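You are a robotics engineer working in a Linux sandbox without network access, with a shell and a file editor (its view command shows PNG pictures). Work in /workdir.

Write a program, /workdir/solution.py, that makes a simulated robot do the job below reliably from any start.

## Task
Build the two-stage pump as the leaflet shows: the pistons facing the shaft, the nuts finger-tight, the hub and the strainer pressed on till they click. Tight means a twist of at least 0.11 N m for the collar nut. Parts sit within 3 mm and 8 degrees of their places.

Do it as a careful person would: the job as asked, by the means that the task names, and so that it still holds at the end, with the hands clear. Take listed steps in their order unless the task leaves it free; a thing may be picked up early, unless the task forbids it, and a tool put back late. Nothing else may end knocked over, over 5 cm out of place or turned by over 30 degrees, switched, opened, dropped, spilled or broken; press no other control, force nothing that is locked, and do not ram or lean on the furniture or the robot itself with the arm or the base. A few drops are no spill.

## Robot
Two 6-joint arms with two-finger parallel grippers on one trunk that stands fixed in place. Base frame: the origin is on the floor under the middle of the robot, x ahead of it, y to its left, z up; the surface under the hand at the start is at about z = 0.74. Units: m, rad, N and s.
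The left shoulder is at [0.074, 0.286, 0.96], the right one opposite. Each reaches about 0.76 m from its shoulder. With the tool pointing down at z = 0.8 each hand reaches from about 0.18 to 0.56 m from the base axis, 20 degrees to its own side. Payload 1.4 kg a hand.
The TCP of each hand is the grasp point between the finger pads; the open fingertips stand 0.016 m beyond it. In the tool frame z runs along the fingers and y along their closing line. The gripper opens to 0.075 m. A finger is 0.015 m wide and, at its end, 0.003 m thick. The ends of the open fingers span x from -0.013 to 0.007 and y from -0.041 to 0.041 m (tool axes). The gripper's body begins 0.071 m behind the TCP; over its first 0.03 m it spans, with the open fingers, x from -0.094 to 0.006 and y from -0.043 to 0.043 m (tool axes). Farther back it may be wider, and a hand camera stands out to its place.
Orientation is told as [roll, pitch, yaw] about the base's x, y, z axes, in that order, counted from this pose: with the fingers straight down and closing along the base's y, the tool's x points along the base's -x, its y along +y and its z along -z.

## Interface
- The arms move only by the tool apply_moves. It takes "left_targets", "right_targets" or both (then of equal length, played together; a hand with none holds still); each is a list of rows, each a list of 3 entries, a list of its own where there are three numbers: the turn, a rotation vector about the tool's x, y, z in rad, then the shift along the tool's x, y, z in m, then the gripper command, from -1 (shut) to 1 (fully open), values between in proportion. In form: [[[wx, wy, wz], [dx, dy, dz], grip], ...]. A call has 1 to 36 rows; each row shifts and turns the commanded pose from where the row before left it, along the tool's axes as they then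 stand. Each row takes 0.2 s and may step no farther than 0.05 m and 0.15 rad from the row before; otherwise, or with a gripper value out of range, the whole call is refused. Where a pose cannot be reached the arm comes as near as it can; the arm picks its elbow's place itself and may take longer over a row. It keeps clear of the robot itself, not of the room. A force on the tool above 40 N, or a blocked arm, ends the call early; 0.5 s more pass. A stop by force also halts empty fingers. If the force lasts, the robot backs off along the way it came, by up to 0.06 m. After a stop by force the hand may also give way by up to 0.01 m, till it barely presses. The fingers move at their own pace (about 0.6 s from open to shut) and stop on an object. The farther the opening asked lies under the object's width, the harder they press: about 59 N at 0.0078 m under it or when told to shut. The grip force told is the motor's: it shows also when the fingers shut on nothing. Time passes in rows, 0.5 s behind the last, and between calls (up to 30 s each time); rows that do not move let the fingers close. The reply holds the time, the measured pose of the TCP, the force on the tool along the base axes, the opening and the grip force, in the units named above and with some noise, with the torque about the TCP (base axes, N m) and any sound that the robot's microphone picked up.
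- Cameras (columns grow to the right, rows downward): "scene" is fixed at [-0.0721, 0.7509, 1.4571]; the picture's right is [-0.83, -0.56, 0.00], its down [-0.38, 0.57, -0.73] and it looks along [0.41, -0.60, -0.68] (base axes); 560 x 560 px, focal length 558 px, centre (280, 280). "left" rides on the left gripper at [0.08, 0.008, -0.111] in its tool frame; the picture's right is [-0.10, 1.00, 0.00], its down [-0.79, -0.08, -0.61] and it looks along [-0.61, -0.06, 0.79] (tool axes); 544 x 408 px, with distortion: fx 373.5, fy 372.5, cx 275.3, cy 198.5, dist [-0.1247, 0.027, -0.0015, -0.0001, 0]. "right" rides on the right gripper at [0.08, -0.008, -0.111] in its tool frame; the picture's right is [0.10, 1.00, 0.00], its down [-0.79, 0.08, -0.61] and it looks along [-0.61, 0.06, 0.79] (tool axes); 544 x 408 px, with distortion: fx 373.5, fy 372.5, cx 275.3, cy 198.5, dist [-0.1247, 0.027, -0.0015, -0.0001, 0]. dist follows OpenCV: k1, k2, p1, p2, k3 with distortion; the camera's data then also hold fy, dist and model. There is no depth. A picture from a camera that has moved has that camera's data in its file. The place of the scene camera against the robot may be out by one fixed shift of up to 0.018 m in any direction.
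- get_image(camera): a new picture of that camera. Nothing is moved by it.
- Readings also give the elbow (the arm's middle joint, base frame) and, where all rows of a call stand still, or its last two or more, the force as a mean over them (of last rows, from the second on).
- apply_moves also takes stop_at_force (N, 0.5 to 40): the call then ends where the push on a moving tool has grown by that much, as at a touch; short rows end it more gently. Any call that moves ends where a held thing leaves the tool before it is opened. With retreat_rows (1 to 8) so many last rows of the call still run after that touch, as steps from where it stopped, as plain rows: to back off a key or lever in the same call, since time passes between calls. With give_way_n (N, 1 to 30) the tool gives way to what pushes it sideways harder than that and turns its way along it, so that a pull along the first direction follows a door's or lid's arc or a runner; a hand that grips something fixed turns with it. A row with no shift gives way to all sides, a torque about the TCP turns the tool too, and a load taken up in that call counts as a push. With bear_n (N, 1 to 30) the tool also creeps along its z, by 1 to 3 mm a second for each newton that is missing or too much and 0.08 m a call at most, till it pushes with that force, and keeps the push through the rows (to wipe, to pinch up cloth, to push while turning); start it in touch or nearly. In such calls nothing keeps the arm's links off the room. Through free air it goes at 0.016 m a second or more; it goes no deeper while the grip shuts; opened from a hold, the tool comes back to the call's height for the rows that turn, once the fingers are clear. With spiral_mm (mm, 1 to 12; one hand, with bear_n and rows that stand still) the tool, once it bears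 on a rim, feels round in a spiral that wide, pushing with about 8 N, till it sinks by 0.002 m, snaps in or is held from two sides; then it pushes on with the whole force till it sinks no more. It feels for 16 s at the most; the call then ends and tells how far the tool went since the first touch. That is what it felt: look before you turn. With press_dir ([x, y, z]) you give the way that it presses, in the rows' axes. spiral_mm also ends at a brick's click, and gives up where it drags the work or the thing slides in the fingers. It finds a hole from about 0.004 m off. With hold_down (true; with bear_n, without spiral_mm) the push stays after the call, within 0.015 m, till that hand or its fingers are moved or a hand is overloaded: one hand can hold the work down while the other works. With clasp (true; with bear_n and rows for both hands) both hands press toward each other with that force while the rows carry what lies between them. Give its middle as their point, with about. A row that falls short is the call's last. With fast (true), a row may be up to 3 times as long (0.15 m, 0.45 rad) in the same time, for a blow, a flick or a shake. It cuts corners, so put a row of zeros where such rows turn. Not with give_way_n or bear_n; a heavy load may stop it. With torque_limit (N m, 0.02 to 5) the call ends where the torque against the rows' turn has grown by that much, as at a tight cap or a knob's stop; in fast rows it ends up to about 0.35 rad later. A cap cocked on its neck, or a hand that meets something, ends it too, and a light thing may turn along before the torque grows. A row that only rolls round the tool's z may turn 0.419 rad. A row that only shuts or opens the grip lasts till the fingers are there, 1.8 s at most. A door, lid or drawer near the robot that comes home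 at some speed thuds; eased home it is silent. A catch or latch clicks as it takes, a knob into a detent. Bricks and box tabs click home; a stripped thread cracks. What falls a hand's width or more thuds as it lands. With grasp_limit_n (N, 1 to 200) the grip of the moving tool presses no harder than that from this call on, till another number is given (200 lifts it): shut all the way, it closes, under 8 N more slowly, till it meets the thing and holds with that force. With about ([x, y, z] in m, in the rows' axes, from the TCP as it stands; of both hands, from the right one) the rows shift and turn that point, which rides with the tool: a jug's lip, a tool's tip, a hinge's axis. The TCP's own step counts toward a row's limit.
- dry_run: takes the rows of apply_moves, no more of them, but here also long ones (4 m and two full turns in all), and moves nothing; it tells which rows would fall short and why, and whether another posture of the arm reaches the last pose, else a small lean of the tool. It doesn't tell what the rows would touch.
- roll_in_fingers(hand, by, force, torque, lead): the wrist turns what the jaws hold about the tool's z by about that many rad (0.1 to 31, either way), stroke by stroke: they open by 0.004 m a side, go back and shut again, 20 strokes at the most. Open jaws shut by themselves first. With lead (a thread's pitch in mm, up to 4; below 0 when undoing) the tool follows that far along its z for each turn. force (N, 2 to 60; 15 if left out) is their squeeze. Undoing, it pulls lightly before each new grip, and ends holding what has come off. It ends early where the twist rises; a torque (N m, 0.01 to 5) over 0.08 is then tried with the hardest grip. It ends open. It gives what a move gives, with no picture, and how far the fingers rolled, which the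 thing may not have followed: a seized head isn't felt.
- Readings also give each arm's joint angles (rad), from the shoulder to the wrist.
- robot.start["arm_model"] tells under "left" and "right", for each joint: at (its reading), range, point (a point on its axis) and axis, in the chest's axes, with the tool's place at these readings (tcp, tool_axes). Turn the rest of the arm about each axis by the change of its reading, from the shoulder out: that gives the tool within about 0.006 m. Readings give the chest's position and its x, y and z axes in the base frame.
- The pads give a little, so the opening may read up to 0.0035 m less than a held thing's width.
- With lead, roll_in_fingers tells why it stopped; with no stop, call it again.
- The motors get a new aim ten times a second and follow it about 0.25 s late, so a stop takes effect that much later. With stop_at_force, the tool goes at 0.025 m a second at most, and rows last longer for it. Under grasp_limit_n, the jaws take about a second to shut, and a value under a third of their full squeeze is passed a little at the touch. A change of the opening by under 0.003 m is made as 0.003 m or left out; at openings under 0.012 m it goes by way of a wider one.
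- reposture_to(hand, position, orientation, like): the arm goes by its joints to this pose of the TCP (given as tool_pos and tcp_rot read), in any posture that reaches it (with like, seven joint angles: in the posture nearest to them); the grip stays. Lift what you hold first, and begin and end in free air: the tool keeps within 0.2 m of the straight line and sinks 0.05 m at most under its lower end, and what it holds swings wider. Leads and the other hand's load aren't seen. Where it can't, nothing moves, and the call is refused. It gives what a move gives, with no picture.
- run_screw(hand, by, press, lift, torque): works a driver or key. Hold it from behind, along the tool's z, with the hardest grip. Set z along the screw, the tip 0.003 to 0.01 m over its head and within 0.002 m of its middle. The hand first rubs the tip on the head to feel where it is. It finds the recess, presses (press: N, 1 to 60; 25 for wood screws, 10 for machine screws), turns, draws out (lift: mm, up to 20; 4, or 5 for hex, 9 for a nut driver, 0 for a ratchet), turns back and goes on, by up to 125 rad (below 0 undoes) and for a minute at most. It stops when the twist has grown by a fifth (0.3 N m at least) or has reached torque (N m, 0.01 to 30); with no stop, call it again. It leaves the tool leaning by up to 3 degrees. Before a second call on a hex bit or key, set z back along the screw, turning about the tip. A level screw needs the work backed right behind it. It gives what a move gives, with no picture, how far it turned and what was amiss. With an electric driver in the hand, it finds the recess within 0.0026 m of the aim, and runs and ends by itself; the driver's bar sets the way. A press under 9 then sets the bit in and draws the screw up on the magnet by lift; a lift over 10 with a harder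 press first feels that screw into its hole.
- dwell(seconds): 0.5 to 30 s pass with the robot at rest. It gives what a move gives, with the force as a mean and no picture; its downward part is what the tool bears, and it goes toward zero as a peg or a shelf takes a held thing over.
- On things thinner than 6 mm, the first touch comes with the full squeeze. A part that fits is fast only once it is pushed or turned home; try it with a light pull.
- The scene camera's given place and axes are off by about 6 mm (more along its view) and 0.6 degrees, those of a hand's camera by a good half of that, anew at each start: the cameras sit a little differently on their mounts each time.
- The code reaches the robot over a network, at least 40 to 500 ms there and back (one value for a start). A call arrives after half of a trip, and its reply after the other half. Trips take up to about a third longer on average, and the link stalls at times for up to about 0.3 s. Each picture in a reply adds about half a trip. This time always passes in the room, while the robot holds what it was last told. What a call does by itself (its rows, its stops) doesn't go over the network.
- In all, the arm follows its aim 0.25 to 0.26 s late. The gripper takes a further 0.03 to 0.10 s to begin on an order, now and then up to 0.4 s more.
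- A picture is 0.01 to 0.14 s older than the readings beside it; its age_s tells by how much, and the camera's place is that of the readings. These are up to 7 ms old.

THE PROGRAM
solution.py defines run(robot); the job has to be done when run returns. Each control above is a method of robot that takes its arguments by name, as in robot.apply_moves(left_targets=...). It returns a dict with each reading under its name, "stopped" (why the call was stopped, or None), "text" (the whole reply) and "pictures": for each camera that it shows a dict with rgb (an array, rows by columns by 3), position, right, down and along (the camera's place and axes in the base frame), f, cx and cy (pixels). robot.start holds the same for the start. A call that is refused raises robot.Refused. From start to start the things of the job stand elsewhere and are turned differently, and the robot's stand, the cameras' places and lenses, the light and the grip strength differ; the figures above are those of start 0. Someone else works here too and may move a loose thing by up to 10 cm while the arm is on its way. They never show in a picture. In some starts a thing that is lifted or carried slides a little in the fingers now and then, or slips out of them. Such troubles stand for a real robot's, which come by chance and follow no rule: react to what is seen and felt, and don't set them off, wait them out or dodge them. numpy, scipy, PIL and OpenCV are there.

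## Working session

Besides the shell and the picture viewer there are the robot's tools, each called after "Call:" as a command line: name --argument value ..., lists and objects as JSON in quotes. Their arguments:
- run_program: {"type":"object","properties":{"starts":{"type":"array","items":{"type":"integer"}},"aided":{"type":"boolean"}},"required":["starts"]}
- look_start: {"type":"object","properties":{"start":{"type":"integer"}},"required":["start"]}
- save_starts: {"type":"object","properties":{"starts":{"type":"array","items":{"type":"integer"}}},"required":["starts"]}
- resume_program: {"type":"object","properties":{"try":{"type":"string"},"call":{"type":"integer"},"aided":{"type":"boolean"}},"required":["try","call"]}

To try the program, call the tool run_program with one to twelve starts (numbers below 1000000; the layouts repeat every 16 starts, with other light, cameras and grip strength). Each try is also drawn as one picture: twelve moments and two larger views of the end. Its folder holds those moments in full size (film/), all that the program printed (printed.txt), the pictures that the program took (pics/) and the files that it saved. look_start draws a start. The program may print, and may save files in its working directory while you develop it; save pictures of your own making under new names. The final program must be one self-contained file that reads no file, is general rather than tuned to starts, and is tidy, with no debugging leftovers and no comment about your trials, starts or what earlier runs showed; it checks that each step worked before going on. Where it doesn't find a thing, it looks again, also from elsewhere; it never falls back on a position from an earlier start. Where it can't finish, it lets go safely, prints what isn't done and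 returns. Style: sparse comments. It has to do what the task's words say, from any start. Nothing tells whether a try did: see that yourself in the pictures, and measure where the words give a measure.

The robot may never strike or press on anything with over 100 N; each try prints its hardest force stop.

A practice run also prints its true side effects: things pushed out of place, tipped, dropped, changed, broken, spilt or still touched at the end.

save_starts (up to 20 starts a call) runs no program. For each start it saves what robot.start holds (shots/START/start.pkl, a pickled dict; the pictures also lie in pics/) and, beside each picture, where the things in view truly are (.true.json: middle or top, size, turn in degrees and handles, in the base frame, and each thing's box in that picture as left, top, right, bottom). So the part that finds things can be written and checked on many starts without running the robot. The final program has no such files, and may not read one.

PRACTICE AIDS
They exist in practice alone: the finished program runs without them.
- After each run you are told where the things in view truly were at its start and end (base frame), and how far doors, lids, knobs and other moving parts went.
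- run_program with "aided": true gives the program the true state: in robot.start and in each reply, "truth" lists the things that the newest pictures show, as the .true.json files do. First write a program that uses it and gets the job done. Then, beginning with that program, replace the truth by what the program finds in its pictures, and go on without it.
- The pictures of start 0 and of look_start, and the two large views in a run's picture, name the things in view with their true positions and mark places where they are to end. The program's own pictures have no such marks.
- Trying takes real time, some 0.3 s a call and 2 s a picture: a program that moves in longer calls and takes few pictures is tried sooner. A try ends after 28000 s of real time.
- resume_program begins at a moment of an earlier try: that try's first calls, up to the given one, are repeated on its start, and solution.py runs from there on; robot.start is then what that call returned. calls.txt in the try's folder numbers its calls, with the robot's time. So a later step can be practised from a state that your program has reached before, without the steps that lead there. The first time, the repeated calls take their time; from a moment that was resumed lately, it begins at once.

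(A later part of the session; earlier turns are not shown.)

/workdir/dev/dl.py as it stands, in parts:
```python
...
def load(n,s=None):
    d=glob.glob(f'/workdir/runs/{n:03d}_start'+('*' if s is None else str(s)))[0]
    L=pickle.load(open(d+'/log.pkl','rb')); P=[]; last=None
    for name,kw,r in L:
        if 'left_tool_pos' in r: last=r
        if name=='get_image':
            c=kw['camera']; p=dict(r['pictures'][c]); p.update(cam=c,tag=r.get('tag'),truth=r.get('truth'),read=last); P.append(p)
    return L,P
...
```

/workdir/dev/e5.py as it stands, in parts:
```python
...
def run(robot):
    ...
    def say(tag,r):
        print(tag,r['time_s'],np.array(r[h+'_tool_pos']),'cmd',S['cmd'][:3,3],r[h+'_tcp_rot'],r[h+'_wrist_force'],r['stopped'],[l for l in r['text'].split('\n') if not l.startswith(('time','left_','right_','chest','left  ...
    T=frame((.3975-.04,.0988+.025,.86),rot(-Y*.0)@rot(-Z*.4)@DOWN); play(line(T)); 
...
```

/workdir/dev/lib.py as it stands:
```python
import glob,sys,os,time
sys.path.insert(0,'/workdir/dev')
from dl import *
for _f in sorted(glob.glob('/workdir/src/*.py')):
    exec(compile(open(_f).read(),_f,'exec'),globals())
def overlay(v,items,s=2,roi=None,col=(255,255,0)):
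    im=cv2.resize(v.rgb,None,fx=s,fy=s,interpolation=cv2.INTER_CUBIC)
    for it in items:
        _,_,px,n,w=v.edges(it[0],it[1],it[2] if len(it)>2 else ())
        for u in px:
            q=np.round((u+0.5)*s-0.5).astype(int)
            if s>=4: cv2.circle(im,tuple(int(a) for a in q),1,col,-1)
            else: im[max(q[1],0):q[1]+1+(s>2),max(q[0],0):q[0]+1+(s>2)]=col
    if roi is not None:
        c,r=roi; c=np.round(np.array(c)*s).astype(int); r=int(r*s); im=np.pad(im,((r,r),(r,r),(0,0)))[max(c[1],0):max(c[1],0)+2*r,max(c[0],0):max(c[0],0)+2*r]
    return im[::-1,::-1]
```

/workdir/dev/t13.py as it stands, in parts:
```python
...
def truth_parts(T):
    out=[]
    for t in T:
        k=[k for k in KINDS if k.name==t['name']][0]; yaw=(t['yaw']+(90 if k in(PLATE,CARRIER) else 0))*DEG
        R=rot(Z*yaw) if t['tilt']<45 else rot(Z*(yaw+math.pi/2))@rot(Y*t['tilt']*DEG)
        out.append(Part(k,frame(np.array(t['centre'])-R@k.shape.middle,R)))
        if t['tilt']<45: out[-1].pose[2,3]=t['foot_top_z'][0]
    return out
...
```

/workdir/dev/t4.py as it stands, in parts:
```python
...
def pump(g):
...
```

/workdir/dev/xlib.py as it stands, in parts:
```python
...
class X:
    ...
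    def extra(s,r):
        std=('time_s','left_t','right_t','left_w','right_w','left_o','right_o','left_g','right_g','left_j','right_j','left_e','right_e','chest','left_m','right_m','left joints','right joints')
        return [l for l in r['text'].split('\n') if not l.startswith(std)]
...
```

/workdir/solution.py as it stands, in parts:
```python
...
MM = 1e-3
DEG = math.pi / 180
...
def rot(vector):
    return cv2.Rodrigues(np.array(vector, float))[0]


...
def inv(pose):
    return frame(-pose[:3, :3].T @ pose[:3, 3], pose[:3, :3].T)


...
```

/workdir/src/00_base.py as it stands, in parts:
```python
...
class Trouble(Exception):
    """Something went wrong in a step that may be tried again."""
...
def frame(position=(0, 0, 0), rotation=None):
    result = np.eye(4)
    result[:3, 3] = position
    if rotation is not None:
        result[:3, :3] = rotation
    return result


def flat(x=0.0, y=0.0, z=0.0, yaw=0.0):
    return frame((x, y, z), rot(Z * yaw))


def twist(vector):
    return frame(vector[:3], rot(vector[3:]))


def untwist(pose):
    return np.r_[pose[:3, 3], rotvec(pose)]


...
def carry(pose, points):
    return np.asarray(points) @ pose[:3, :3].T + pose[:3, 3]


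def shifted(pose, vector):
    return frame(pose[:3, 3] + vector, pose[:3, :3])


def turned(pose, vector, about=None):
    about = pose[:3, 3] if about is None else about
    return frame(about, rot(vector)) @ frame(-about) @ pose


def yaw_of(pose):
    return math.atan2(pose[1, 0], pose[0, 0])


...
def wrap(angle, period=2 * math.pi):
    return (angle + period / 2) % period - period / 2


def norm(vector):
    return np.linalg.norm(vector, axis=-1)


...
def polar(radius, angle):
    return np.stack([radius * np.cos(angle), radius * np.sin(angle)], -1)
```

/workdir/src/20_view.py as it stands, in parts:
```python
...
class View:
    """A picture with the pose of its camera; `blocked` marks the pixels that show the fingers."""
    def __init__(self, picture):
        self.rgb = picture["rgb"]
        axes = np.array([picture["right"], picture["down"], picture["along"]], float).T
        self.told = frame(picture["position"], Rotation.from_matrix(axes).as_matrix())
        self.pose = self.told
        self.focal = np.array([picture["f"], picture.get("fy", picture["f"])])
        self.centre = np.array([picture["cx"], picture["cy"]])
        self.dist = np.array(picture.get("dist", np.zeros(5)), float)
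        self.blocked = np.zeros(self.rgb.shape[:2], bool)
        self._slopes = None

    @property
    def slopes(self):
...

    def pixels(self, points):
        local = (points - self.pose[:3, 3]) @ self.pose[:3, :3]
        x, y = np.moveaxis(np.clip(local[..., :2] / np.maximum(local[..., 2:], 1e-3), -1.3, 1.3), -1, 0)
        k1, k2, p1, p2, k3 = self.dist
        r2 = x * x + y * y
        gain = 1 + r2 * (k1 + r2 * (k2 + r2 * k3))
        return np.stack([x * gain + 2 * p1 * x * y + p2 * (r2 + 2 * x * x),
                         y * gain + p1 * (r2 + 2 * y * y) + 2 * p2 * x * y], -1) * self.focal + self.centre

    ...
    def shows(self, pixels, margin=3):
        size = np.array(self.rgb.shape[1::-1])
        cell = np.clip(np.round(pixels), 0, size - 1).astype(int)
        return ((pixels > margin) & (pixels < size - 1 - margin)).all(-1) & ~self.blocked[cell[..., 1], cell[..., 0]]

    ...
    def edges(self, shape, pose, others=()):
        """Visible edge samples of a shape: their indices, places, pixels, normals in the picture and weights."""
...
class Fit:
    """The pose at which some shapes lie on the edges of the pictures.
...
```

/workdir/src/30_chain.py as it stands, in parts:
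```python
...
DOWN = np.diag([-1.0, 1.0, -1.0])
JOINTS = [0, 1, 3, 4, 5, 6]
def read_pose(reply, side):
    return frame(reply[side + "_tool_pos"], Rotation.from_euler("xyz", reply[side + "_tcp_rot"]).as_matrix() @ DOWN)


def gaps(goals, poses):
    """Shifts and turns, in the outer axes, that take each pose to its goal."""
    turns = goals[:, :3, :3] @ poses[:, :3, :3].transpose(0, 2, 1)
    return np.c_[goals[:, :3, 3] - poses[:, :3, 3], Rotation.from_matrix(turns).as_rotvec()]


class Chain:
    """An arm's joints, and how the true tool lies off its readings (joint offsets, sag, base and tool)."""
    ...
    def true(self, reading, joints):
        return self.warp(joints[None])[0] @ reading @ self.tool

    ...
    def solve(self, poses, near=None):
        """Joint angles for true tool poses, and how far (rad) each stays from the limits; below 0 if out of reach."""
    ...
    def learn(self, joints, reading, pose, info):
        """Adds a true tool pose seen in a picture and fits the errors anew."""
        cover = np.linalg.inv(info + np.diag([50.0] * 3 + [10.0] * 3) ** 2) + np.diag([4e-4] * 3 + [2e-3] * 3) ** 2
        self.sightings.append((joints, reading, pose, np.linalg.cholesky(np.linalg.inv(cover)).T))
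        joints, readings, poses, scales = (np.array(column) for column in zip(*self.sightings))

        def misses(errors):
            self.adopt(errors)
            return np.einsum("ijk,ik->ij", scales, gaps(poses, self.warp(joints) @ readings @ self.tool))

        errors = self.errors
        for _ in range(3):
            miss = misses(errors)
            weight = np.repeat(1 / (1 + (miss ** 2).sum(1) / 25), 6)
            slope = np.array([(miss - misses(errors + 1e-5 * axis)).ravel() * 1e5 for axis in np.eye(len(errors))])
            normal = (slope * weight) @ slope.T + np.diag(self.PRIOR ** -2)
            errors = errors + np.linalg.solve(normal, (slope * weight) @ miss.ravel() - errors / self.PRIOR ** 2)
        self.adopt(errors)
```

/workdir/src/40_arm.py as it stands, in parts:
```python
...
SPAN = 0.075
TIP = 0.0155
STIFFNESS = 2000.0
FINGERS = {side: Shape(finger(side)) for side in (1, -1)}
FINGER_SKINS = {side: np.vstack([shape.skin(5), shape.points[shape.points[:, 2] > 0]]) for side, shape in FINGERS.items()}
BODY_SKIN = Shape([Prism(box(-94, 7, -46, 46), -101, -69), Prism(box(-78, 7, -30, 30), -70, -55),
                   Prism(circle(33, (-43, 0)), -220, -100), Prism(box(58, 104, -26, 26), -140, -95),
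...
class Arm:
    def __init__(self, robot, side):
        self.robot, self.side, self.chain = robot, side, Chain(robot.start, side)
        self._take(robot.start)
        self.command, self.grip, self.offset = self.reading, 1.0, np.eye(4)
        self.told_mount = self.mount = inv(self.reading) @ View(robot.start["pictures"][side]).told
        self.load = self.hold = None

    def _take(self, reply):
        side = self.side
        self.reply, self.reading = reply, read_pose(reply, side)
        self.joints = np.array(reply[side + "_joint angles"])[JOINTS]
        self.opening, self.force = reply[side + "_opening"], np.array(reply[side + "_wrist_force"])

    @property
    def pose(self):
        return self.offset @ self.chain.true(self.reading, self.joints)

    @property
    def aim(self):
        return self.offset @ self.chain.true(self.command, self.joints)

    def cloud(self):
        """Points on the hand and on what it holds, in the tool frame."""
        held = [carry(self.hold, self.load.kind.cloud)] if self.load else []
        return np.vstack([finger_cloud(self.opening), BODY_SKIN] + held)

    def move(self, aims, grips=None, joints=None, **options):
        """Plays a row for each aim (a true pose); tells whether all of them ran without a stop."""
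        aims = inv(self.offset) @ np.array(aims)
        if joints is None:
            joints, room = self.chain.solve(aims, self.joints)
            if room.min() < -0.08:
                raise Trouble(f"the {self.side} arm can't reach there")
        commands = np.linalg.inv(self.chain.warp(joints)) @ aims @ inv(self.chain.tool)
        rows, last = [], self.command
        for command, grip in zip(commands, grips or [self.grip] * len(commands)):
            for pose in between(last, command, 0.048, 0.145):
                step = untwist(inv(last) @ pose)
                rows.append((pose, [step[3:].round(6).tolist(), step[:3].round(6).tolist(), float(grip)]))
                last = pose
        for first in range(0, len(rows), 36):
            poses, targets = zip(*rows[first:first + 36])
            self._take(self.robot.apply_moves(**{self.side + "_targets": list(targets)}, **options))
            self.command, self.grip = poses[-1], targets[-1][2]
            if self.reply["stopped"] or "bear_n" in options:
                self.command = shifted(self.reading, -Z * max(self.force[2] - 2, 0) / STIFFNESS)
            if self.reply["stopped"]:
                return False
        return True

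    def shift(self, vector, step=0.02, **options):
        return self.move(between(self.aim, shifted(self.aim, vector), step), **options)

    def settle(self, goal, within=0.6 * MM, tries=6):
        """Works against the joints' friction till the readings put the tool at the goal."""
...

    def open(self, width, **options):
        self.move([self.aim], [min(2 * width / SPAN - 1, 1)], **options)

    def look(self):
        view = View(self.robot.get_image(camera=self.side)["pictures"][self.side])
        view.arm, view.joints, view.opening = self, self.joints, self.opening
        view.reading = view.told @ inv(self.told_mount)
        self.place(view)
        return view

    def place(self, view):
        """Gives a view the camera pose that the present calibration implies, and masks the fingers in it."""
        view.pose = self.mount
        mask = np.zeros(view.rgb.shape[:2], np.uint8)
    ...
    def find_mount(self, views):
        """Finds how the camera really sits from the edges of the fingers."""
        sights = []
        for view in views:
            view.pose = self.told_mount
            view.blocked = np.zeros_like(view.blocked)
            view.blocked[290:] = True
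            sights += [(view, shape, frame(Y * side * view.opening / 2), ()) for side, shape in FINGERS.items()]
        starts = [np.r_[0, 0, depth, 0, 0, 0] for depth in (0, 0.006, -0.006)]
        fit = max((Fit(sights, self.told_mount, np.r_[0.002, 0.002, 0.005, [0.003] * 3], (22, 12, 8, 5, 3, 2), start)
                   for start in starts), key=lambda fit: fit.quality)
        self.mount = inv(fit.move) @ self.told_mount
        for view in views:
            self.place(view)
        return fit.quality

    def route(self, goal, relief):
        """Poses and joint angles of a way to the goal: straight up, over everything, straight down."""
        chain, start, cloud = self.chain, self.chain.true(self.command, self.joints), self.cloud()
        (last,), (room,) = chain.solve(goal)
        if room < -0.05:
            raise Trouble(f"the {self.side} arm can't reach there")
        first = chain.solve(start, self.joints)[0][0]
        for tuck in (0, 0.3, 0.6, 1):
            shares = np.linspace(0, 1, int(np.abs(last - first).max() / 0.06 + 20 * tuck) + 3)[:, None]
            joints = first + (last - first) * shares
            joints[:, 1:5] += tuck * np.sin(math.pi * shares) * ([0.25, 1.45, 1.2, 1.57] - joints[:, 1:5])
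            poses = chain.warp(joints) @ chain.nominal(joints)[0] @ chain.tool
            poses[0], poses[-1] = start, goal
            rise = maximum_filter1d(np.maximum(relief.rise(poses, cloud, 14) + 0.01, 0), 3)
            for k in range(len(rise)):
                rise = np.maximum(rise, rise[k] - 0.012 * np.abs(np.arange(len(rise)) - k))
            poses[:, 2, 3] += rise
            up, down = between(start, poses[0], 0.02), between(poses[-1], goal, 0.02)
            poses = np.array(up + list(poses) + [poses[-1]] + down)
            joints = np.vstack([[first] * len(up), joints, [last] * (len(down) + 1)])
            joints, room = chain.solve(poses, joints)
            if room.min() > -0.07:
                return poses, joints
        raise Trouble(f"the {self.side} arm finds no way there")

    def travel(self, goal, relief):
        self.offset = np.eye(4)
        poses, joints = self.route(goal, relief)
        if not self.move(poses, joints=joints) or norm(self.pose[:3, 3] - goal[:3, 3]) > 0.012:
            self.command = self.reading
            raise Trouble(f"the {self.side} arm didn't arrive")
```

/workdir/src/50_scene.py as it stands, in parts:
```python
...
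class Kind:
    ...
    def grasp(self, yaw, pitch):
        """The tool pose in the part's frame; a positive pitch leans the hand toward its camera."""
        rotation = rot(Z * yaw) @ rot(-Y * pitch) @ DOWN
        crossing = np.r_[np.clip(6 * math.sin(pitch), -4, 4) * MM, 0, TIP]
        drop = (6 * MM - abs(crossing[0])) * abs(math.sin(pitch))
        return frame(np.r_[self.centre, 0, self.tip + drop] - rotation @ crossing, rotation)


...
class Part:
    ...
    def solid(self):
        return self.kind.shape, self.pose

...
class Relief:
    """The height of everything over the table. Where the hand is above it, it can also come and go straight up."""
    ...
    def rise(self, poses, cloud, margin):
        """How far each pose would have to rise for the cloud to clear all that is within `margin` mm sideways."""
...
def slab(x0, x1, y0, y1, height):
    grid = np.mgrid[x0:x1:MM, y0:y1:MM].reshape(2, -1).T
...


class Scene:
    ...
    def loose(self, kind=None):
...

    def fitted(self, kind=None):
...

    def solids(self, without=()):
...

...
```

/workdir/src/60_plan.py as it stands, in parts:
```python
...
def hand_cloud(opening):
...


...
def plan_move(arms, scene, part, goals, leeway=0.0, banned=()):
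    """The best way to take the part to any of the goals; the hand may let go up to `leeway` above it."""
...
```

```bash
cd /workdir; python - <<'E'
s=open('src/20_view.py').read()
s=s.replace("        self._slopes = None\n\n","        self._slopes = self._headings = None\n\n",1)
s=s.replace('''    def pixels(self, points):''','''    @property
    def headings(self):
        """How much of an edge lies near each pixel, for eight directions of its normal."""
        if self._headings is None:
            gx, gy = self.slopes
            total, layers = (gx ** 2 + gy ** 2).mean(2) + 1e-6, []
            for angle in np.arange(8) * math.pi / 8:
                across = ((gx * np.float32(math.cos(angle)) + gy * np.float32(math.sin(angle))) ** 2).mean(2)
                layer = cv2.dilate((across / total) ** 3 * across / (across + 36), np.ones((3, 3)))
                layers.append(cv2.GaussianBlur(layer, (0, 0), 0.8) * ~self.blocked)
            self._headings = np.array(layers) - 0.5 * np.roll(layers, 4, 0)
        return self._headings

    def pixels(self, points):''',1)
s+='''

def best_fit(sights, about, sigma, reaches, starts, enough=1.0):
    best = None
    for start in starts:
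        fit = Fit(sights, about, sigma, reaches, start)
        if best is None or fit.quality > best.quality:
            best = fit
        if best.quality > enough:
            break
    return best


def scatter(sigma, count):
    return np.vstack([np.zeros(6), np.random.default_rng(0).normal(0, sigma, (count - 1, 6))])


def sizes(shift, turn):
    return np.r_[np.broadcast_to(shift, 3) * MM, np.broadcast_to(turn, 3) * DEG]
'''
open('src/20_view.py','w').write(s)
s=open('src/40_arm.py').read()
a=s.index("        starts = [np.r_[0, 0, depth"); b=s.index("        self.mount = inv(fit.move)")
s=s[:a]+'''        starts = [np.r_[0, 0, depth, 0, 0, 0] for depth in (0, 0.006, -0.006)]
        fit = best_fit(sights, self.told_mount, sizes((2, 2, 5), 0.2), (22, 12, 8, 5, 3, 2), starts)
'''+s[b:]
s=s.replace("        self.told_mount = self.mount = inv(self.reading) @ View(robot.start[\"pictures\"][side]).told\n","        self.told_mount = self.mount = twist(np.array(MOUNTS[side]))\n")
s=s.replace("STIFFNESS = 2000.0\n",'''STIFFNESS = 2000.0
MOUNTS = {"left": [0.0806, 0.0077, -0.1108, -0.4957, -0.5469, 1.6021],
          "right": [0.0806, -0.0077, -0.1108, -0.5330, -0.4832, 1.4163]}
''')
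s=s.replace('''    def open(self, width, **options):
        self.move([self.aim], [min(2 * width / SPAN - 1, 1)], **options)
''','''    def open(self, width, **options):
        self.move([self.aim], [min(2 * width / SPAN - 1, 1)], **options)

    def adjust(self, view, fit, keep=True):
        """Takes a fit of fixed things, made about the tool, as a correction of where the tool is."""
        seen = inv(fit.move) @ view.tool
        if keep:
            self.chain.learn(view.joints, view.reading, seen, fit.info)
        modelled = self.chain.true(view.reading, view.joints)
        gap = np.linalg.solve(fit.info + np.diag(sizes(1.2, 0.2) ** -2), fit.info @ gaps(seen[None], modelled[None])[0])
        self.offset = turned(shifted(modelled, gap[:3]), gap[3:]) @ inv(modelled)
        self.place(view)
''')
open('src/40_arm.py','w').write(s)
E
cat > src/70_survey.py <<'E'
# ---------------------------------------------------------------- looking around

def heading_of(arm, point):
    away = np.asarray(point)[:2] - arm.chain.shoulder[:2]
    return math.atan2(away[1], away[0])


def gaze(arm, point, height, rotation):
    """The tool pose at that height from which the camera sees the point beside the fingertips."""
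    ray, eye = rotation @ [-0.42, 0, 0.91], rotation @ arm.mount[:3, 3]
    return frame(point - ray * (point[2] - height - eye[2]) / ray[2] - eye, rotation)


def leaning(heading, yaw, outward, sideways=0.0):
    return rot(Z * heading) @ rot([sideways, -outward, 0]) @ rot(Z * yaw) @ DOWN


def scan_for_pump(view):
    """Likely poses of the pump housing, the best first."""
    offsets = np.mgrid[-0.16:0.16:0.004, -0.2:0.2:0.004].reshape(2, -1).T
    found = []
    for yaw in np.arange(-20, 21, 5) * DEG:
        pose = flat(0.45, 0.04, TABLE, yaw)
        _, points, _, normals, _ = (column[::4] for column in view.edges(HOUSING, pose))
        layer = np.round(np.arctan2(normals[:, 1], normals[:, 0]) * 8 / math.pi).astype(int) % 8
        pixels = view.pixels(points + np.pad(offsets, ((0, 0), (0, 1)))[:, None])
        cell = np.clip(np.round(pixels), 0, np.array(view.rgb.shape[1::-1]) - 1).astype(int)
        score = (view.headings[layer, cell[..., 1], cell[..., 0]] * view.shows(pixels)).mean(1)
        for _ in range(3):
            k = score.argmax()
            found.append((score[k], shifted(pose, np.r_[offsets[k], 0])))
            score[norm(offsets - offsets[k]) < 0.015] = -1
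    return [pose for _, pose in sorted(found, key=lambda pair: -pair[0])[:10]]


class Survey:
    """Finds the pump, measures both arms against it, and finds the parts."""

    def __init__(self, arms, scene):
        self.arms, self.scene, self.views = arms, scene, []
        self.blanket = Relief([slab(0.1, 0.7, -0.7, 0.7, 0.86), slab(0.7, 0.9, -0.7, 0.7, 1.05)], scene.ground)

    def park(self, arm, relief):
        heading = math.copysign(55 * DEG, arm.chain.shoulder[1])
        pose = frame(np.r_[arm.chain.shoulder[:2] + polar(0.27, heading), 0.96], leaning(heading, 0, 0.1))
        if norm(arm.pose[:3, 3] - pose[:3, 3]) > 0.03:
            arm.travel(pose, relief)

    def measure_camera(self, arm):
        views = [arm.look()]
        for width in (0.04, 0.015):
            arm.open(width)
            views.append(arm.look())
        quality = arm.find_mount(views)
        note("mount", arm.side, quality, untwist(inv(arm.told_mount) @ arm.mount) * 1e3)  #dbg
        arm.open(0)

    def first_sight(self, arm, view):
        """Fits the pump while the arm's errors are still unknown."""
        fits = []
        for pose in scan_for_pump(view):
            about = pose @ frame(Z * 0.03)
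            fit = best_fit([(view, HOUSING, pose, ())], about, sizes(20, 4), (12, 8, 5, 3, 2), scatter(sizes(4, 3), 4), 0.55)
            fits.append((fit.quality, fit.move @ pose))
            if fit.quality > 0.55:
                break
        quality, pose = max(fits, key=lambda pair: pair[0])
        note("first sight", arm.side, quality, untwist(pose))  #dbg
        if quality < 0.47:
            return False
        if self.scene.pump is None:
            self.scene.pump = flat(*pose[:2, 3], TABLE, yaw_of(pose))
        fit = Fit([(view, HOUSING, pose, ())], frame(view.tool[:3, 3]), sizes(10, 3), (3, 2))
        arm.chain.learn(view.joints, view.reading, self.scene.pump @ inv(fit.move @ pose) @ view.tool, fit.info)
        return True

    def measure_arm(self, arm):
        rounds = [(0, 0.96, 0.15, 0), (-35, 0.9, 0.3, 0.1), (-70, 0.96, 0.1, -0.15), (-100, 0.9, 0.35, 0.1),
                  (-50, 0.93, -0.1, 0.1), (-5, 0.89, 0.45, -0.1), (35, 0.97, 0.3, 0.15), (70, 0.9, 0.1, -0.1),
                  (100, 0.95, 0.4, 0.0), (50, 0.89, 0.5, 0.15), (15, 0.9, 0.0, -0.15)]
        for yaw, height, outward, sideways in rounds:
            centre = np.r_[(0.45, 0.04) if self.scene.pump is None else self.scene.pump[:2, 3], 0.78]
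            poses = np.array([gaze(arm, centre, height, leaning(heading_of(arm, centre), yaw * DEG, outward + more, sideways))
                              for more in np.arange(0, 0.5, 0.05)])
            able = np.flatnonzero(arm.chain.solve(poses)[1] > 0.05)
            if len(able) == 0:
                continue
            try:
                arm.travel(poses[able[0]], self.blanket)
            except Trouble:
                continue
            view = arm.look()
            self.views.append(view)
            if not arm.chain.sightings:
                self.first_sight(arm, view)
                continue
            fit = best_fit([(view, HOUSING, self.scene.pump, ())], frame(view.tool[:3, 3]), sizes(10, 2),
                           (12, 8, 5, 3, 2), scatter(sizes(3, 1), 8), 0.55)
            note("pump", arm.side, fit.quality, fit.state * 1e3)  #dbg
            if fit.quality > 0.45:
                arm.adjust(view, fit)
        if len(arm.chain.sightings) < 4:
            raise Trouble("the pump housing can't be found")

    def centre_on_robot(self):
        """Moves the pump in the model to where it leaves the shoulders at their given places."""
        given = np.array([arm.chain.shoulder for arm in self.arms])
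        found = np.array([carry(arm.chain.base, arm.chain.shoulder) for arm in self.arms])
        turn = wrap(math.atan2(*np.diff(given, axis=0)[0, 1::-1]) - math.atan2(*np.diff(found, axis=0)[0, 1::-1]))
        move = flat(*given.mean(0)[:2], 0, turn) @ flat(*-found.mean(0)[:2])
        self.scene.pump = move @ self.scene.pump
        for arm in self.arms:
            arm.chain.rebase(move)
            arm.offset = np.eye(4)

    def calibrate(self):
        for arm in self.arms:
            self.park(arm, self.blanket)
            self.measure_camera(arm)
        for arm in self.arms:
            self.measure_arm(arm)
            self.park(arm, self.blanket)
        for _ in range(3):
            self.centre_on_robot()
        note("pump at", untwist(self.scene.pump), [arm.chain.errors * 1e3 for arm in self.arms])  #dbg
E
python - <<'E'
s=open('/workdir/src/30_chain.py').read()
s=s.replace('''np.linalg.inv(cover)).T))
        joints, readings''','''np.linalg.inv(cover)).T))
        self._refit()

    def rebase(self, move):
        self.sightings = [(joints, reading, move @ pose, scale) for joints, reading, pose, scale in self.sightings]
        self.errors[10:16] = untwist(frame(-self.shoulder) @ move @ self.base @ frame(self.shoulder))
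        self._refit()

    def _refit(self):
        joints, readings''')
open('/workdir/src/30_chain.py','w').write(s)
E
cat > src/80_job.py <<'E'
# ---------------------------------------------------------------- taking and fitting the parts

class Job:
    def __init__(self, robot):
        self.arms = [Arm(robot, side) for side in ("left", "right")]
        self.scene = Scene()
        self.survey = Survey(self.arms, self.scene)

    def around(self, arm, without=()):
        """The solids that may hide something from this arm's camera."""
        held = [(arm.load.kind.shape, arm.pose @ arm.hold)] if arm.load and arm.load not in without else []
        near = [solid for solid in self.scene.solids([arm.load, *without])
                if norm(solid[1][:2, 3] - arm.pose[:2, 3]) < 0.2 + solid[0].radius]
        return near + held

    def see_pump(self, arm, view):
        scene = self.scene
        marks = [(HOUSING, scene.pump)] + [part.solid for kind in (PLATE, PISTON, CARRIER) for part in scene.fitted(kind)]
        others = self.around(arm)
        sights = [(view, shape, pose, [other for other in others if other[0] is not shape or other[1] is not pose])
                  for shape, pose in marks]
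        fit = best_fit(sights, frame(view.tool[:3, 3]), sizes(3, 1), (8, 4, 2), scatter(sizes(2, 0.3), 4), 0.5)
        note("  pump", fit.quality, fit.count, fit.state * 1e3, fit.spread * 1e3)  #dbg
        if fit.quality > 0.4:
            arm.adjust(view, fit)
        show(view, "pump", sights)  #dbg
        return fit.quality > 0.4

    def see_held(self, arm, view):
        kind = arm.load.kind
        sights = [(view, kind.shape, view.tool @ arm.hold, self.around(arm, [arm.load]))]
        about = view.tool @ frame(Z * 0.008)
        sigma = sizes((2, 0.4, 2), (0.5, 2, 1))
        fit = best_fit(sights, about, sigma, (6, 3, 2), scatter(sigma * 1.5, 6), 0.5)
        note("  held", fit.quality, fit.count, fit.state * 1e3, fit.spread * 1e3)  #dbg
        arm.hold = inv(view.tool) @ fit.move @ view.tool @ arm.hold
        show(view, "held", [(view, kind.shape, view.tool @ arm.hold, sights[0][3])])  #dbg
        return fit.quality

    def see_part(self, arm, view, part, spread):
        kind = part.kind
        sights = [(view, kind.shape, part.pose, self.around(arm, [part]))]
        about = frame(part.middle)
        sigma = sizes((spread, spread, 2.5), (0, 0, 5 if kind.period else 0)) if part.upright else sizes((spread, spread, 2.5), 4)
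        fit = best_fit(sights, about, sigma, (12, 6, 3, 2) if spread > 2 else (5, 3, 2), scatter(sigma * 0.8, 12 if spread > 2 else 3), 0.6)
        note("  part", fit.quality, fit.count, fit.state * 1e3, fit.spread * 1e3)  #dbg
        show(view, "part", [(view, kind.shape, fit.move @ part.pose, sights[0][3])])  #dbg
        arm.offset = frame(-Z * fit.state[2]) @ arm.offset
        part.pose = shifted(fit.move @ part.pose, -Z * fit.state[2])
        return fit.quality

    def pick(self, plan):
        arm, part, kind, scene = plan.arm, plan.part, plan.part.kind, self.scene
        for other in self.arms:
            if other is not arm:
                self.survey.park(other, scene.relief())
        relief, wide = scene.relief(), kind.width + 2 * SLACK
        pose = part.pose @ plan.grasp
        arm.open(min(wide + 0.012, SPAN))
        arm.travel(shifted(pose, Z * (relief.rise(pose[None], arm.cloud(), 12)[0] + 0.012)), relief)
        self.see_part(arm, arm.look(), part, 5)
        pose = part.pose @ plan.grasp
        arm.grip = 2 * wide / SPAN - 1
        arm.settle(shifted(pose, Z * (scene.relief().rise(pose[None], hand_cloud(wide), 8)[0] + 0.004)), 1 * MM)
        self.see_part(arm, arm.look(), part, 2)
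        pose = part.pose @ plan.grasp
        arm.settle(shifted(pose, Z * (arm.pose[2, 3] - pose[2, 3])), 1 * MM)
        arm.open(wide)
        if not arm.shift(Z * (pose[2, 3] - arm.pose[2, 3] + 0.001), 0.004, stop_at_force=7):
            note("  stopped", arm.pose[:3, 3] - pose[:3, 3], arm.force)  #dbg
        arm.settle(pose, 0.7 * MM, 4)
        self.see_part(arm, arm.look(), part, 1)
        hold = inv(arm.pose) @ part.pose
        arm.open(0)
        note("  closed", arm.opening, untwist(hold @ plan.grasp) * 1e3, arm.force)  #dbg
        hold[1, 3] = 0
        arm.load, arm.hold = part, hold
        arm.shift(Z * 0.015)
        self.see_held(arm, arm.look())

    def align(self, arm, goal, height, within=0.5 * MM):
        """Brings the held part over its goal, by what the camera sees of both."""
        for _ in range(3):
            arm.settle(shifted(goal, Z * height) @ inv(arm.hold), within)
            view = arm.look()
            self.see_pump(arm, view)
            self.see_held(arm, view)
            gap = gaps(goal[None], (arm.pose @ arm.hold)[None])[0]
            note("  align", gap * 1e3)  #dbg
            if norm(gap[:2]) < within * 1.4 and norm(gap[3:]) < 0.015:
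                break

    def height(self, arm, goal):
        return (arm.pose @ arm.hold)[2, 3] - goal[2, 3]

    def lower(self, arm, goal, height, force=6):
        done = arm.shift(Z * (height - self.height(arm, goal)), 0.004, stop_at_force=force)
        note("  lower", done, self.height(arm, goal) * 1e3, gaps(goal[None], (arm.pose @ arm.hold)[None])[0] * 1e3, arm.force, sounds(arm))  #dbg
        return done

    def fit_part(self, plan, stations):
        arm, part, scene, goal = plan.arm, plan.part, self.scene, plan.goal
        relief = scene.relief([part])
        arm.travel(shifted(goal, Z * (relief.rise(goal[None], part.kind.cloud, 6)[0] + 0.005)) @ inv(arm.hold), relief)
        for station in stations:
            if station * MM < self.height(arm, goal) - 0.008:
                self.lower(arm, goal, station * MM)
            self.align(arm, goal, station * MM)
        pose = goal @ inv(arm.hold)
        stop = max(relief.rise(pose[None], hand_cloud(part.kind.width + 1.6 * SLACK), 1.5)[0] + 0.0008, -0.004)
        note("  stop", stop)  #dbg
        self.lower(arm, goal, stop)
        if self.height(arm, goal) > max(stop, 0) + 0.001:
            arm.move([arm.aim] * 6, bear_n=12)
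            note("  borne", self.height(arm, goal) * 1e3, arm.force, sounds(arm))  #dbg
        if part.kind in (HUB, STRAINER):
            arm.move([arm.aim] * 10, bear_n=28)
            note("  pressed", self.height(arm, goal) * 1e3, arm.force, sounds(arm))  #dbg
        if self.height(arm, goal) > max(stop, 0) + 0.002:
            arm.move([arm.aim] * 3, bear_n=12, spiral_mm=3)
            note("  spiral", self.height(arm, goal) * 1e3, arm.force, sounds(arm))  #dbg
        view = arm.look()
        self.see_pump(arm, view)
        self.see_held(arm, view)
        note("  at", gaps(goal[None], (arm.pose @ arm.hold)[None])[0] * 1e3)  #dbg
        arm.shift(Z * max(arm.force[2] - 2, 0) / STIFFNESS)
        arm.open(part.kind.width + 1.6 * SLACK)
        part.pose, part.fitted, arm.load = goal, True, None
        arm.shift(Z * 0.03)
        arm.open(SPAN)
        view = arm.look()
        self.see_pump(arm, view)
        sights = [(view, part.kind.shape, goal, self.around(arm, [part]))]
        fit = best_fit(sights, goal, sizes((0.5, 0.5, 4), (0.5, 0.5, 5 if part.kind.period else 0)), (8, 4, 2), [np.r_[0, 0, z * MM, 0, 0, 0] for z in (0, 4, 8)])
        note("  seated", fit.quality, fit.count, fit.state * 1e3, fit.spread * 1e3)  #dbg
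        part.pose = fit.move @ goal
        show(view, "seated", [(view, part.kind.shape, part.pose, sights[0][3])])  #dbg

    def install(self, kind, goals, stations, leeway=0.0):
        plans = [plan_move(self.arms, self.scene, part, goals, leeway) for part in self.scene.loose(kind)]
        plan = min((plan for plan in plans if plan), key=lambda plan: plan.cost)
        note(kind.name, plan.arm.side, plan.cost, "pitch", math.acos(-plan.grasp[2, 2]) / DEG, plan.part.middle)  #dbg
        self.pick(plan)
        self.fit_part(plan, stations)
        return plan
E
cat > dev/dbg.py <<'E'
import os, pickle, time, io, sys
np.set_printoptions(precision=2,suppress=True,linewidth=220)
class Rec:
    def __init__(s,robot,n=0): s.robot=robot; s.start=robot.start; s.n=n; s.Refused=robot.Refused; s.last=robot.start; s.truth={}
    def __getattr__(s,name):
        f=getattr(s.robot,name)
        def call(**kw):
            r=f(**kw); s.n+=1
            if 'time_s' in r: s.last=r
            if 'truth' in r and r['truth']: s.seen=r['truth']
            return r
        return call
REC=None; T0=time.time(); SHOWN=[0]
def fmt(a):
    if isinstance(a,(float,np.floating)): return '%.3g'%a
    if isinstance(a,np.ndarray): return '['+' '.join(('%.1f' if np.abs(a).max()>1.5 else '%.3f')%v for v in a.ravel())+']'
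    if isinstance(a,list): return ' '.join(fmt(v) for v in a)
    return str(a)
def note(*a): print(f'{REC.n if REC else 0:4d}',*[fmt(v) for v in a],flush=True)
def sounds(arm):
    return [l[:160] for l in arm.reply['text'].split('\n') if not l.startswith(('time','left_','right_','chest','left joints','right joints','stopped in'))]
def show(view,tag,sights):
    if REC is None: return
    os.makedirs('v',exist_ok=True); SHOWN[0]+=1
    px=[view.edges(*s[1:])[2] for s in sights]
    pickle.dump(dict(rgb=view.rgb,px=px,tag=tag,n=REC.n,pose=view.pose,tool=view.tool,side=view.arm.side,opening=view.opening,mount=view.arm.mount,
       truth=getattr(REC,'seen',None),solids=[(name_of(s[1]),s[2]) for s in sights],others=[(name_of(o[0]),o[1]) for o in sights[0][3]],
       cam=dict(focal=view.focal,centre=view.centre,dist=view.dist),pump=JOB.scene.pump),open(f'v/{REC.n:04d}_{SHOWN[0]:04d}_{tag}.pkl','wb'))
def named():
    d={'HOUSING':HOUSING}
    for k in KINDS: d['K:'+k.name]=k; d['S:'+k.name]=k.shape
    for n,v in globals().items():
        if isinstance(v,Shape): d[n]=v
    return d
def name_of(o): return next((n for n,v in named().items() if v is o),'?')
def save_state(job,tag):
    ids={id(v):n for n,v in named().items()}; ids[id(REC)]='REC'
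    for n,v in globals().items():
        if isinstance(v,type) and v.__module__==Job.__module__: ids[id(v)]='C:'+n
    class P(pickle.Pickler):
        def persistent_id(s,o): return ids.get(id(o))
        def reducer_override(s,o):
            if isinstance(o,View): return (np.copy,(0,))
            if id(type(o)) in ids: return (object.__new__,(type(o),),{k:({} if k=='_grown' else v) for k,v in o.__dict__.items()})
            return NotImplemented
    P(open(f'state_{tag}.pkl','wb')).dump((REC.n,job)); note('STATE',tag,'real %.0f s'%(time.time()-T0),'sim',REC.last['time_s'])
def load_state(path):
    d=named(); d['REC']=REC
    class U(pickle.Unpickler):
        def persistent_load(s,n): return globals()[n[2:]] if n.startswith('C:') else d[n]
    REC.n,job=U(open(path,'rb')).load(); return job
def truth_parts(T):
    out=[]
    for t in T:
        k=[k for k in KINDS if k.name==t['name']][0]; yaw=(t['yaw']+(90 if k in(PLATE,CARRIER) else 0))*DEG
        R=rot(Z*yaw) if t['tilt']<45 else rot(Z*(yaw+math.pi/2))@rot(Y*t['tilt']*DEG)
        out.append(Part(k,frame(np.array(t['centre'])-R@k.shape.middle,R)))
        if t['tilt']<45: out[-1].pose[2,3]=t['foot_top_z'][0]
    return out
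E
cat > dev/a1.py <<'E'
RESUME=None
def run(robot):
    global REC,JOB
    REC=Rec(robot)
    if RESUME: JOB=job=load_state('/workdir/runs/'+RESUME)
    else:
        JOB=job=Job(REC); job.survey.calibrate(); job.scene.parts=truth_parts(robot.start['truth']); save_state(job,'cal')
    sc=job.scene; P=sc.on_pump; A=lambda step:np.arange(0,360,step)*DEG
    if not sc.fitted(IDLER): job.install(IDLER,[P(0,-30,22,a) for a in A(30)],[18]); save_state(job,'idler')
    if not sc.fitted(SHAFT):
        y=yaw_of(inv(sc.pump)@sc.fitted(IDLER)[0].pose)
        job.install(SHAFT,[P(0,0,22,a-y+18*DEG) for a in A(36)],[44,18]); save_state(job,'shaft')
    if not sc.fitted(PLATE): job.install(PLATE,[P(0,0,45.8)],[80,53]); save_state(job,'plate')
E
./mk dbg a1
```

```text
1392 lines
```

Call:
run_program --starts '[14]' --aided true

```text
start 14: the program crashed; ended at 9 s after 7 calls; force stops 0; side effects: none; picture: runs/011_start14/film.png
truly, at the start (base frame, m): drive shaft middle [0.227, 0.158, 0.79], turned 148.0 degrees; idler gear middle [0.548, 0.054, 0.761], turned 108.0 degrees; port plate middle [0.286, 0.496, 0.749], turned 122.0 degrees; eccentric bearing middle [0.397, -0.045, 0.747], turned 6.0 degrees; piston element middle [0.461, -0.041, 0.753], turned -49.0 degrees; piston element middle [0.32, -0.213, 0.753], turned -37.0 degrees; piston element middle [0.549, -0.282, 0.753], turned -162.0 degrees; bearing carrier middle [0.502, 0.439, 0.749], turned -40.0 degrees; shaft bearing middle [0.545, 0.093, 0.745], turned 174.0 degrees; bronze spacer middle [0.284, -0.121, 0.745], turned -106.0 degrees; drive spider middle [0.538, -0.023, 0.745], turned -85.0 degrees; collar nut middle [0.352, -0.262, 0.748], turned -139.0 degrees;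 collar nut middle [0.359, -0.11, 0.748], turned -127.0 degrees; collar nut middle [0.55, -0.142, 0.748], turned 19.0 degrees; coupling hub middle [0.55, 0.253, 0.752], turned -149.0 degrees; suction strainer middle [0.218, 0.028, 0.766], turned -68.0 degrees
truly, at the end (base frame, m): drive shaft middle [0.227, 0.158, 0.79], turned 148.0 degrees; idler gear middle [0.548, 0.054, 0.761], turned 108.0 degrees; port plate middle [0.286, 0.496, 0.749], turned 122.0 degrees; eccentric bearing middle [0.397, -0.045, 0.747], turned 6.0 degrees; piston element middle [0.461, -0.041, 0.753], turned -49.0 degrees; piston element middle [0.32, -0.213, 0.753], turned -37.0 degrees; piston element middle [0.549, -0.282, 0.753], turned -162.0 degrees; bearing carrier middle [0.502, 0.439, 0.749], turned -40.0 degrees; shaft bearing middle [0.545, 0.093, 0.745], turned 174.0 degrees; bronze spacer middle [0.284, -0.121, 0.745], turned -106.0 degrees; drive spider middle [0.538, -0.023, 0.745], turned -85.0 degrees; collar nut middle [0.352, -0.262, 0.748], turned -139.0 degrees; collar nut middle [0.359, -0.11, 0.748], turned -127.0 degrees; collar nut middle [0.55, -0.142, 0.748], turned 19.0 degrees; coupling hub middle [0.55, 0.253, 0.752], turned -149.0 degrees; suction strainer middle [0.218, 0.028, 0.766], turned -68.0 degrees
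   6 mount left 0.667 [-0.7 -1.0 1.9 2.0 1.8 1.5]
Traceback (most recent call last):
  File "solution.py", line 1386, in run
    JOB=job=Job(REC); job.survey.calibrate(); job.scene.parts=truth_parts(robot.start['truth']); save_state(job,'cal')
                      ~~~~~~~~~~~~~~~~~~~~^^
  File "solution.py", line 1162, in calibrate
    self.park(arm, self.blanket)
    ~~~~~~~~~^^^^^^^^^^^^^^^^^^^
  File "solution.py", line 1091, in park
    arm.travel(pose, relief)
    ~~~~~~~~~~^^^^^^^^^^^^^^
  File "solution.py", line 832, in travel
    poses, joints = self.route(goal, relief)
                    ~~~~~~~~~~^^^^^^^^^^^^^^
  File "solution.py", line 828, in route
    raise Trouble(f"the {self.side} arm finds no way there")
<run_path>.Trouble: the right arm finds no way there
```

```bash
cd /workdir; wc -l src/* dev/dbg.py; python - <<'E'
s=open('/workdir/src/40_arm.py').read()
s=s.replace('''        first = chain.solve(start, self.joints)[0][0]
''','''        (first,), (cramped,) = chain.solve(start, self.joints)
''').replace("if room.min() > -0.07:","if room.min() > max(min(cramped - 0.01, -0.07), -0.3):")
s=s.replace('''            if room.min() < -0.08:''','''            if room.min() < -0.12:''')
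open('/workdir/src/40_arm.py','w').write(s)
E
cat > dev/fake.py <<'E'
from lib import *
exec(open('/workdir/dev/dbg.py').read())
class Fake:
    class Refused(Exception): pass
    def __init__(s,n):
        s.start=pickle.load(open(f'/workdir/shots/{n}/start.pkl','rb')); s.r={k:v for k,v in s.start.items()}
        s.ch={h:Chain(s.start,h) for h in('left','right')}; s.T={h:read_pose(s.start,h) for h in s.ch}; s.rows=0; s.calls=0
    def apply_moves(s,left_targets=None,right_targets=None,**k):
        h='left' if left_targets else 'right'; q=np.array(s.r[h+'_joint angles'])[JOINTS]; s.calls+=1
        for w,d,g in left_targets or right_targets:
            assert norm(np.array(w))<=.15 and norm(np.array(d))<=.05 and -1<=g<=1
            s.T[h]=s.T[h]@twist(np.r_[d,w]); j,room=s.ch[h].solve(s.T[h],q); q=j[0]; s.rows+=1
            if room[0]<-.1: print('fake: short',room,q)
        s.r=dict(s.r); s.r[h+'_tool_pos']=s.T[h][:3,3].tolist(); s.r[h+'_tcp_rot']=Rotation.from_matrix(s.T[h][:3,:3]@DOWN).as_euler('xyz').tolist()
        s.r[h+'_joint angles']=np.insert(q,2,0).tolist(); s.r[h+'_opening']=(g+1)/2*.075
        return s.r
    def get_image(s,camera):
        p=dict(s.start['pictures'][camera]); T=s.T[camera]@twist(np.array(MOUNTS[camera])); p.update(position=T[:3,3],right=T[:3,0],down=T[:3,1],along=T[:3,2])
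        return dict(pictures={camera:p})
if __name__=='__main__':
    for n in range(16):
        r=Fake(n); job=Job(r); sv=job.survey
        for a in job.arms: sv.park(a,sv.blanket)
        print(n,r.rows)
E
cd dev; python fake.py | tr '\n' ';'; cd ..; ./mk dbg a1
```

```text
   90 src/00_base.py
  192 src/10_shape.py
  158 src/20_view.py
  102 src/25_parts.py
  114 src/30_chain.py
  173 src/40_arm.py
  111 src/50_scene.py
   92 src/60_plan.py
  125 src/70_survey.py
  145 src/80_job.py
   59 dev/dbg.py
 1361 total
0 62;1 60;2 64;3 45;4 48;5 41;6 59;7 37;8 60;9 60;10 64;11 61;12 44;13 58;14 42;15 35;1392 lines
```

```bash
cd /workdir; ls; cat mk; wc -l src/*.py dev/*.py
```

```text
dev
mk
pics
runs
shots
solution.py
src
start0
tmp
#!/bin/bash
cd /workdir; python - "$@" <<'P'
import glob,sys
parts=[open(f).read().strip('\n') for f in sorted(glob.glob('src/*.py'))+['dev/%s.py'%a for a in sys.argv[1:]]]
s='\n\n\n'.join(parts)+'\n'; compile(s,'solution.py','exec'); open('solution.py','w').write(s); print(s.count('\n'),'lines')
P
    90 src/00_base.py
   192 src/10_shape.py
   158 src/20_view.py
   102 src/25_parts.py
   114 src/30_chain.py
   173 src/40_arm.py
   111 src/50_scene.py
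    92 src/60_plan.py
   125 src/70_survey.py
   145 src/80_job.py
    13 dev/a1.py
    30 dev/ba0.py
    59 dev/dbg.py
    29 dev/dl.py
    19 dev/e2.py
    38 dev/e3.py
    13 dev/e4.py
    39 dev/e5.py
    24 dev/fake.py
    48 dev/geo.py
    16 dev/lib.py
    44 dev/parts.py
    22 dev/t1.py
    36 dev/t10.py
    21 dev/t11.py
    11 dev/t12.py
    26 dev/t13.py
    25 dev/t2.py
    33 dev/t3.py
    59 dev/t4.py
    33 dev/t5.py
    38 dev/t6.py
     7 dev/t7.py
    21 dev/t8.py
    16 dev/t9.py
    96 dev/xlib.py
  2118 total
```

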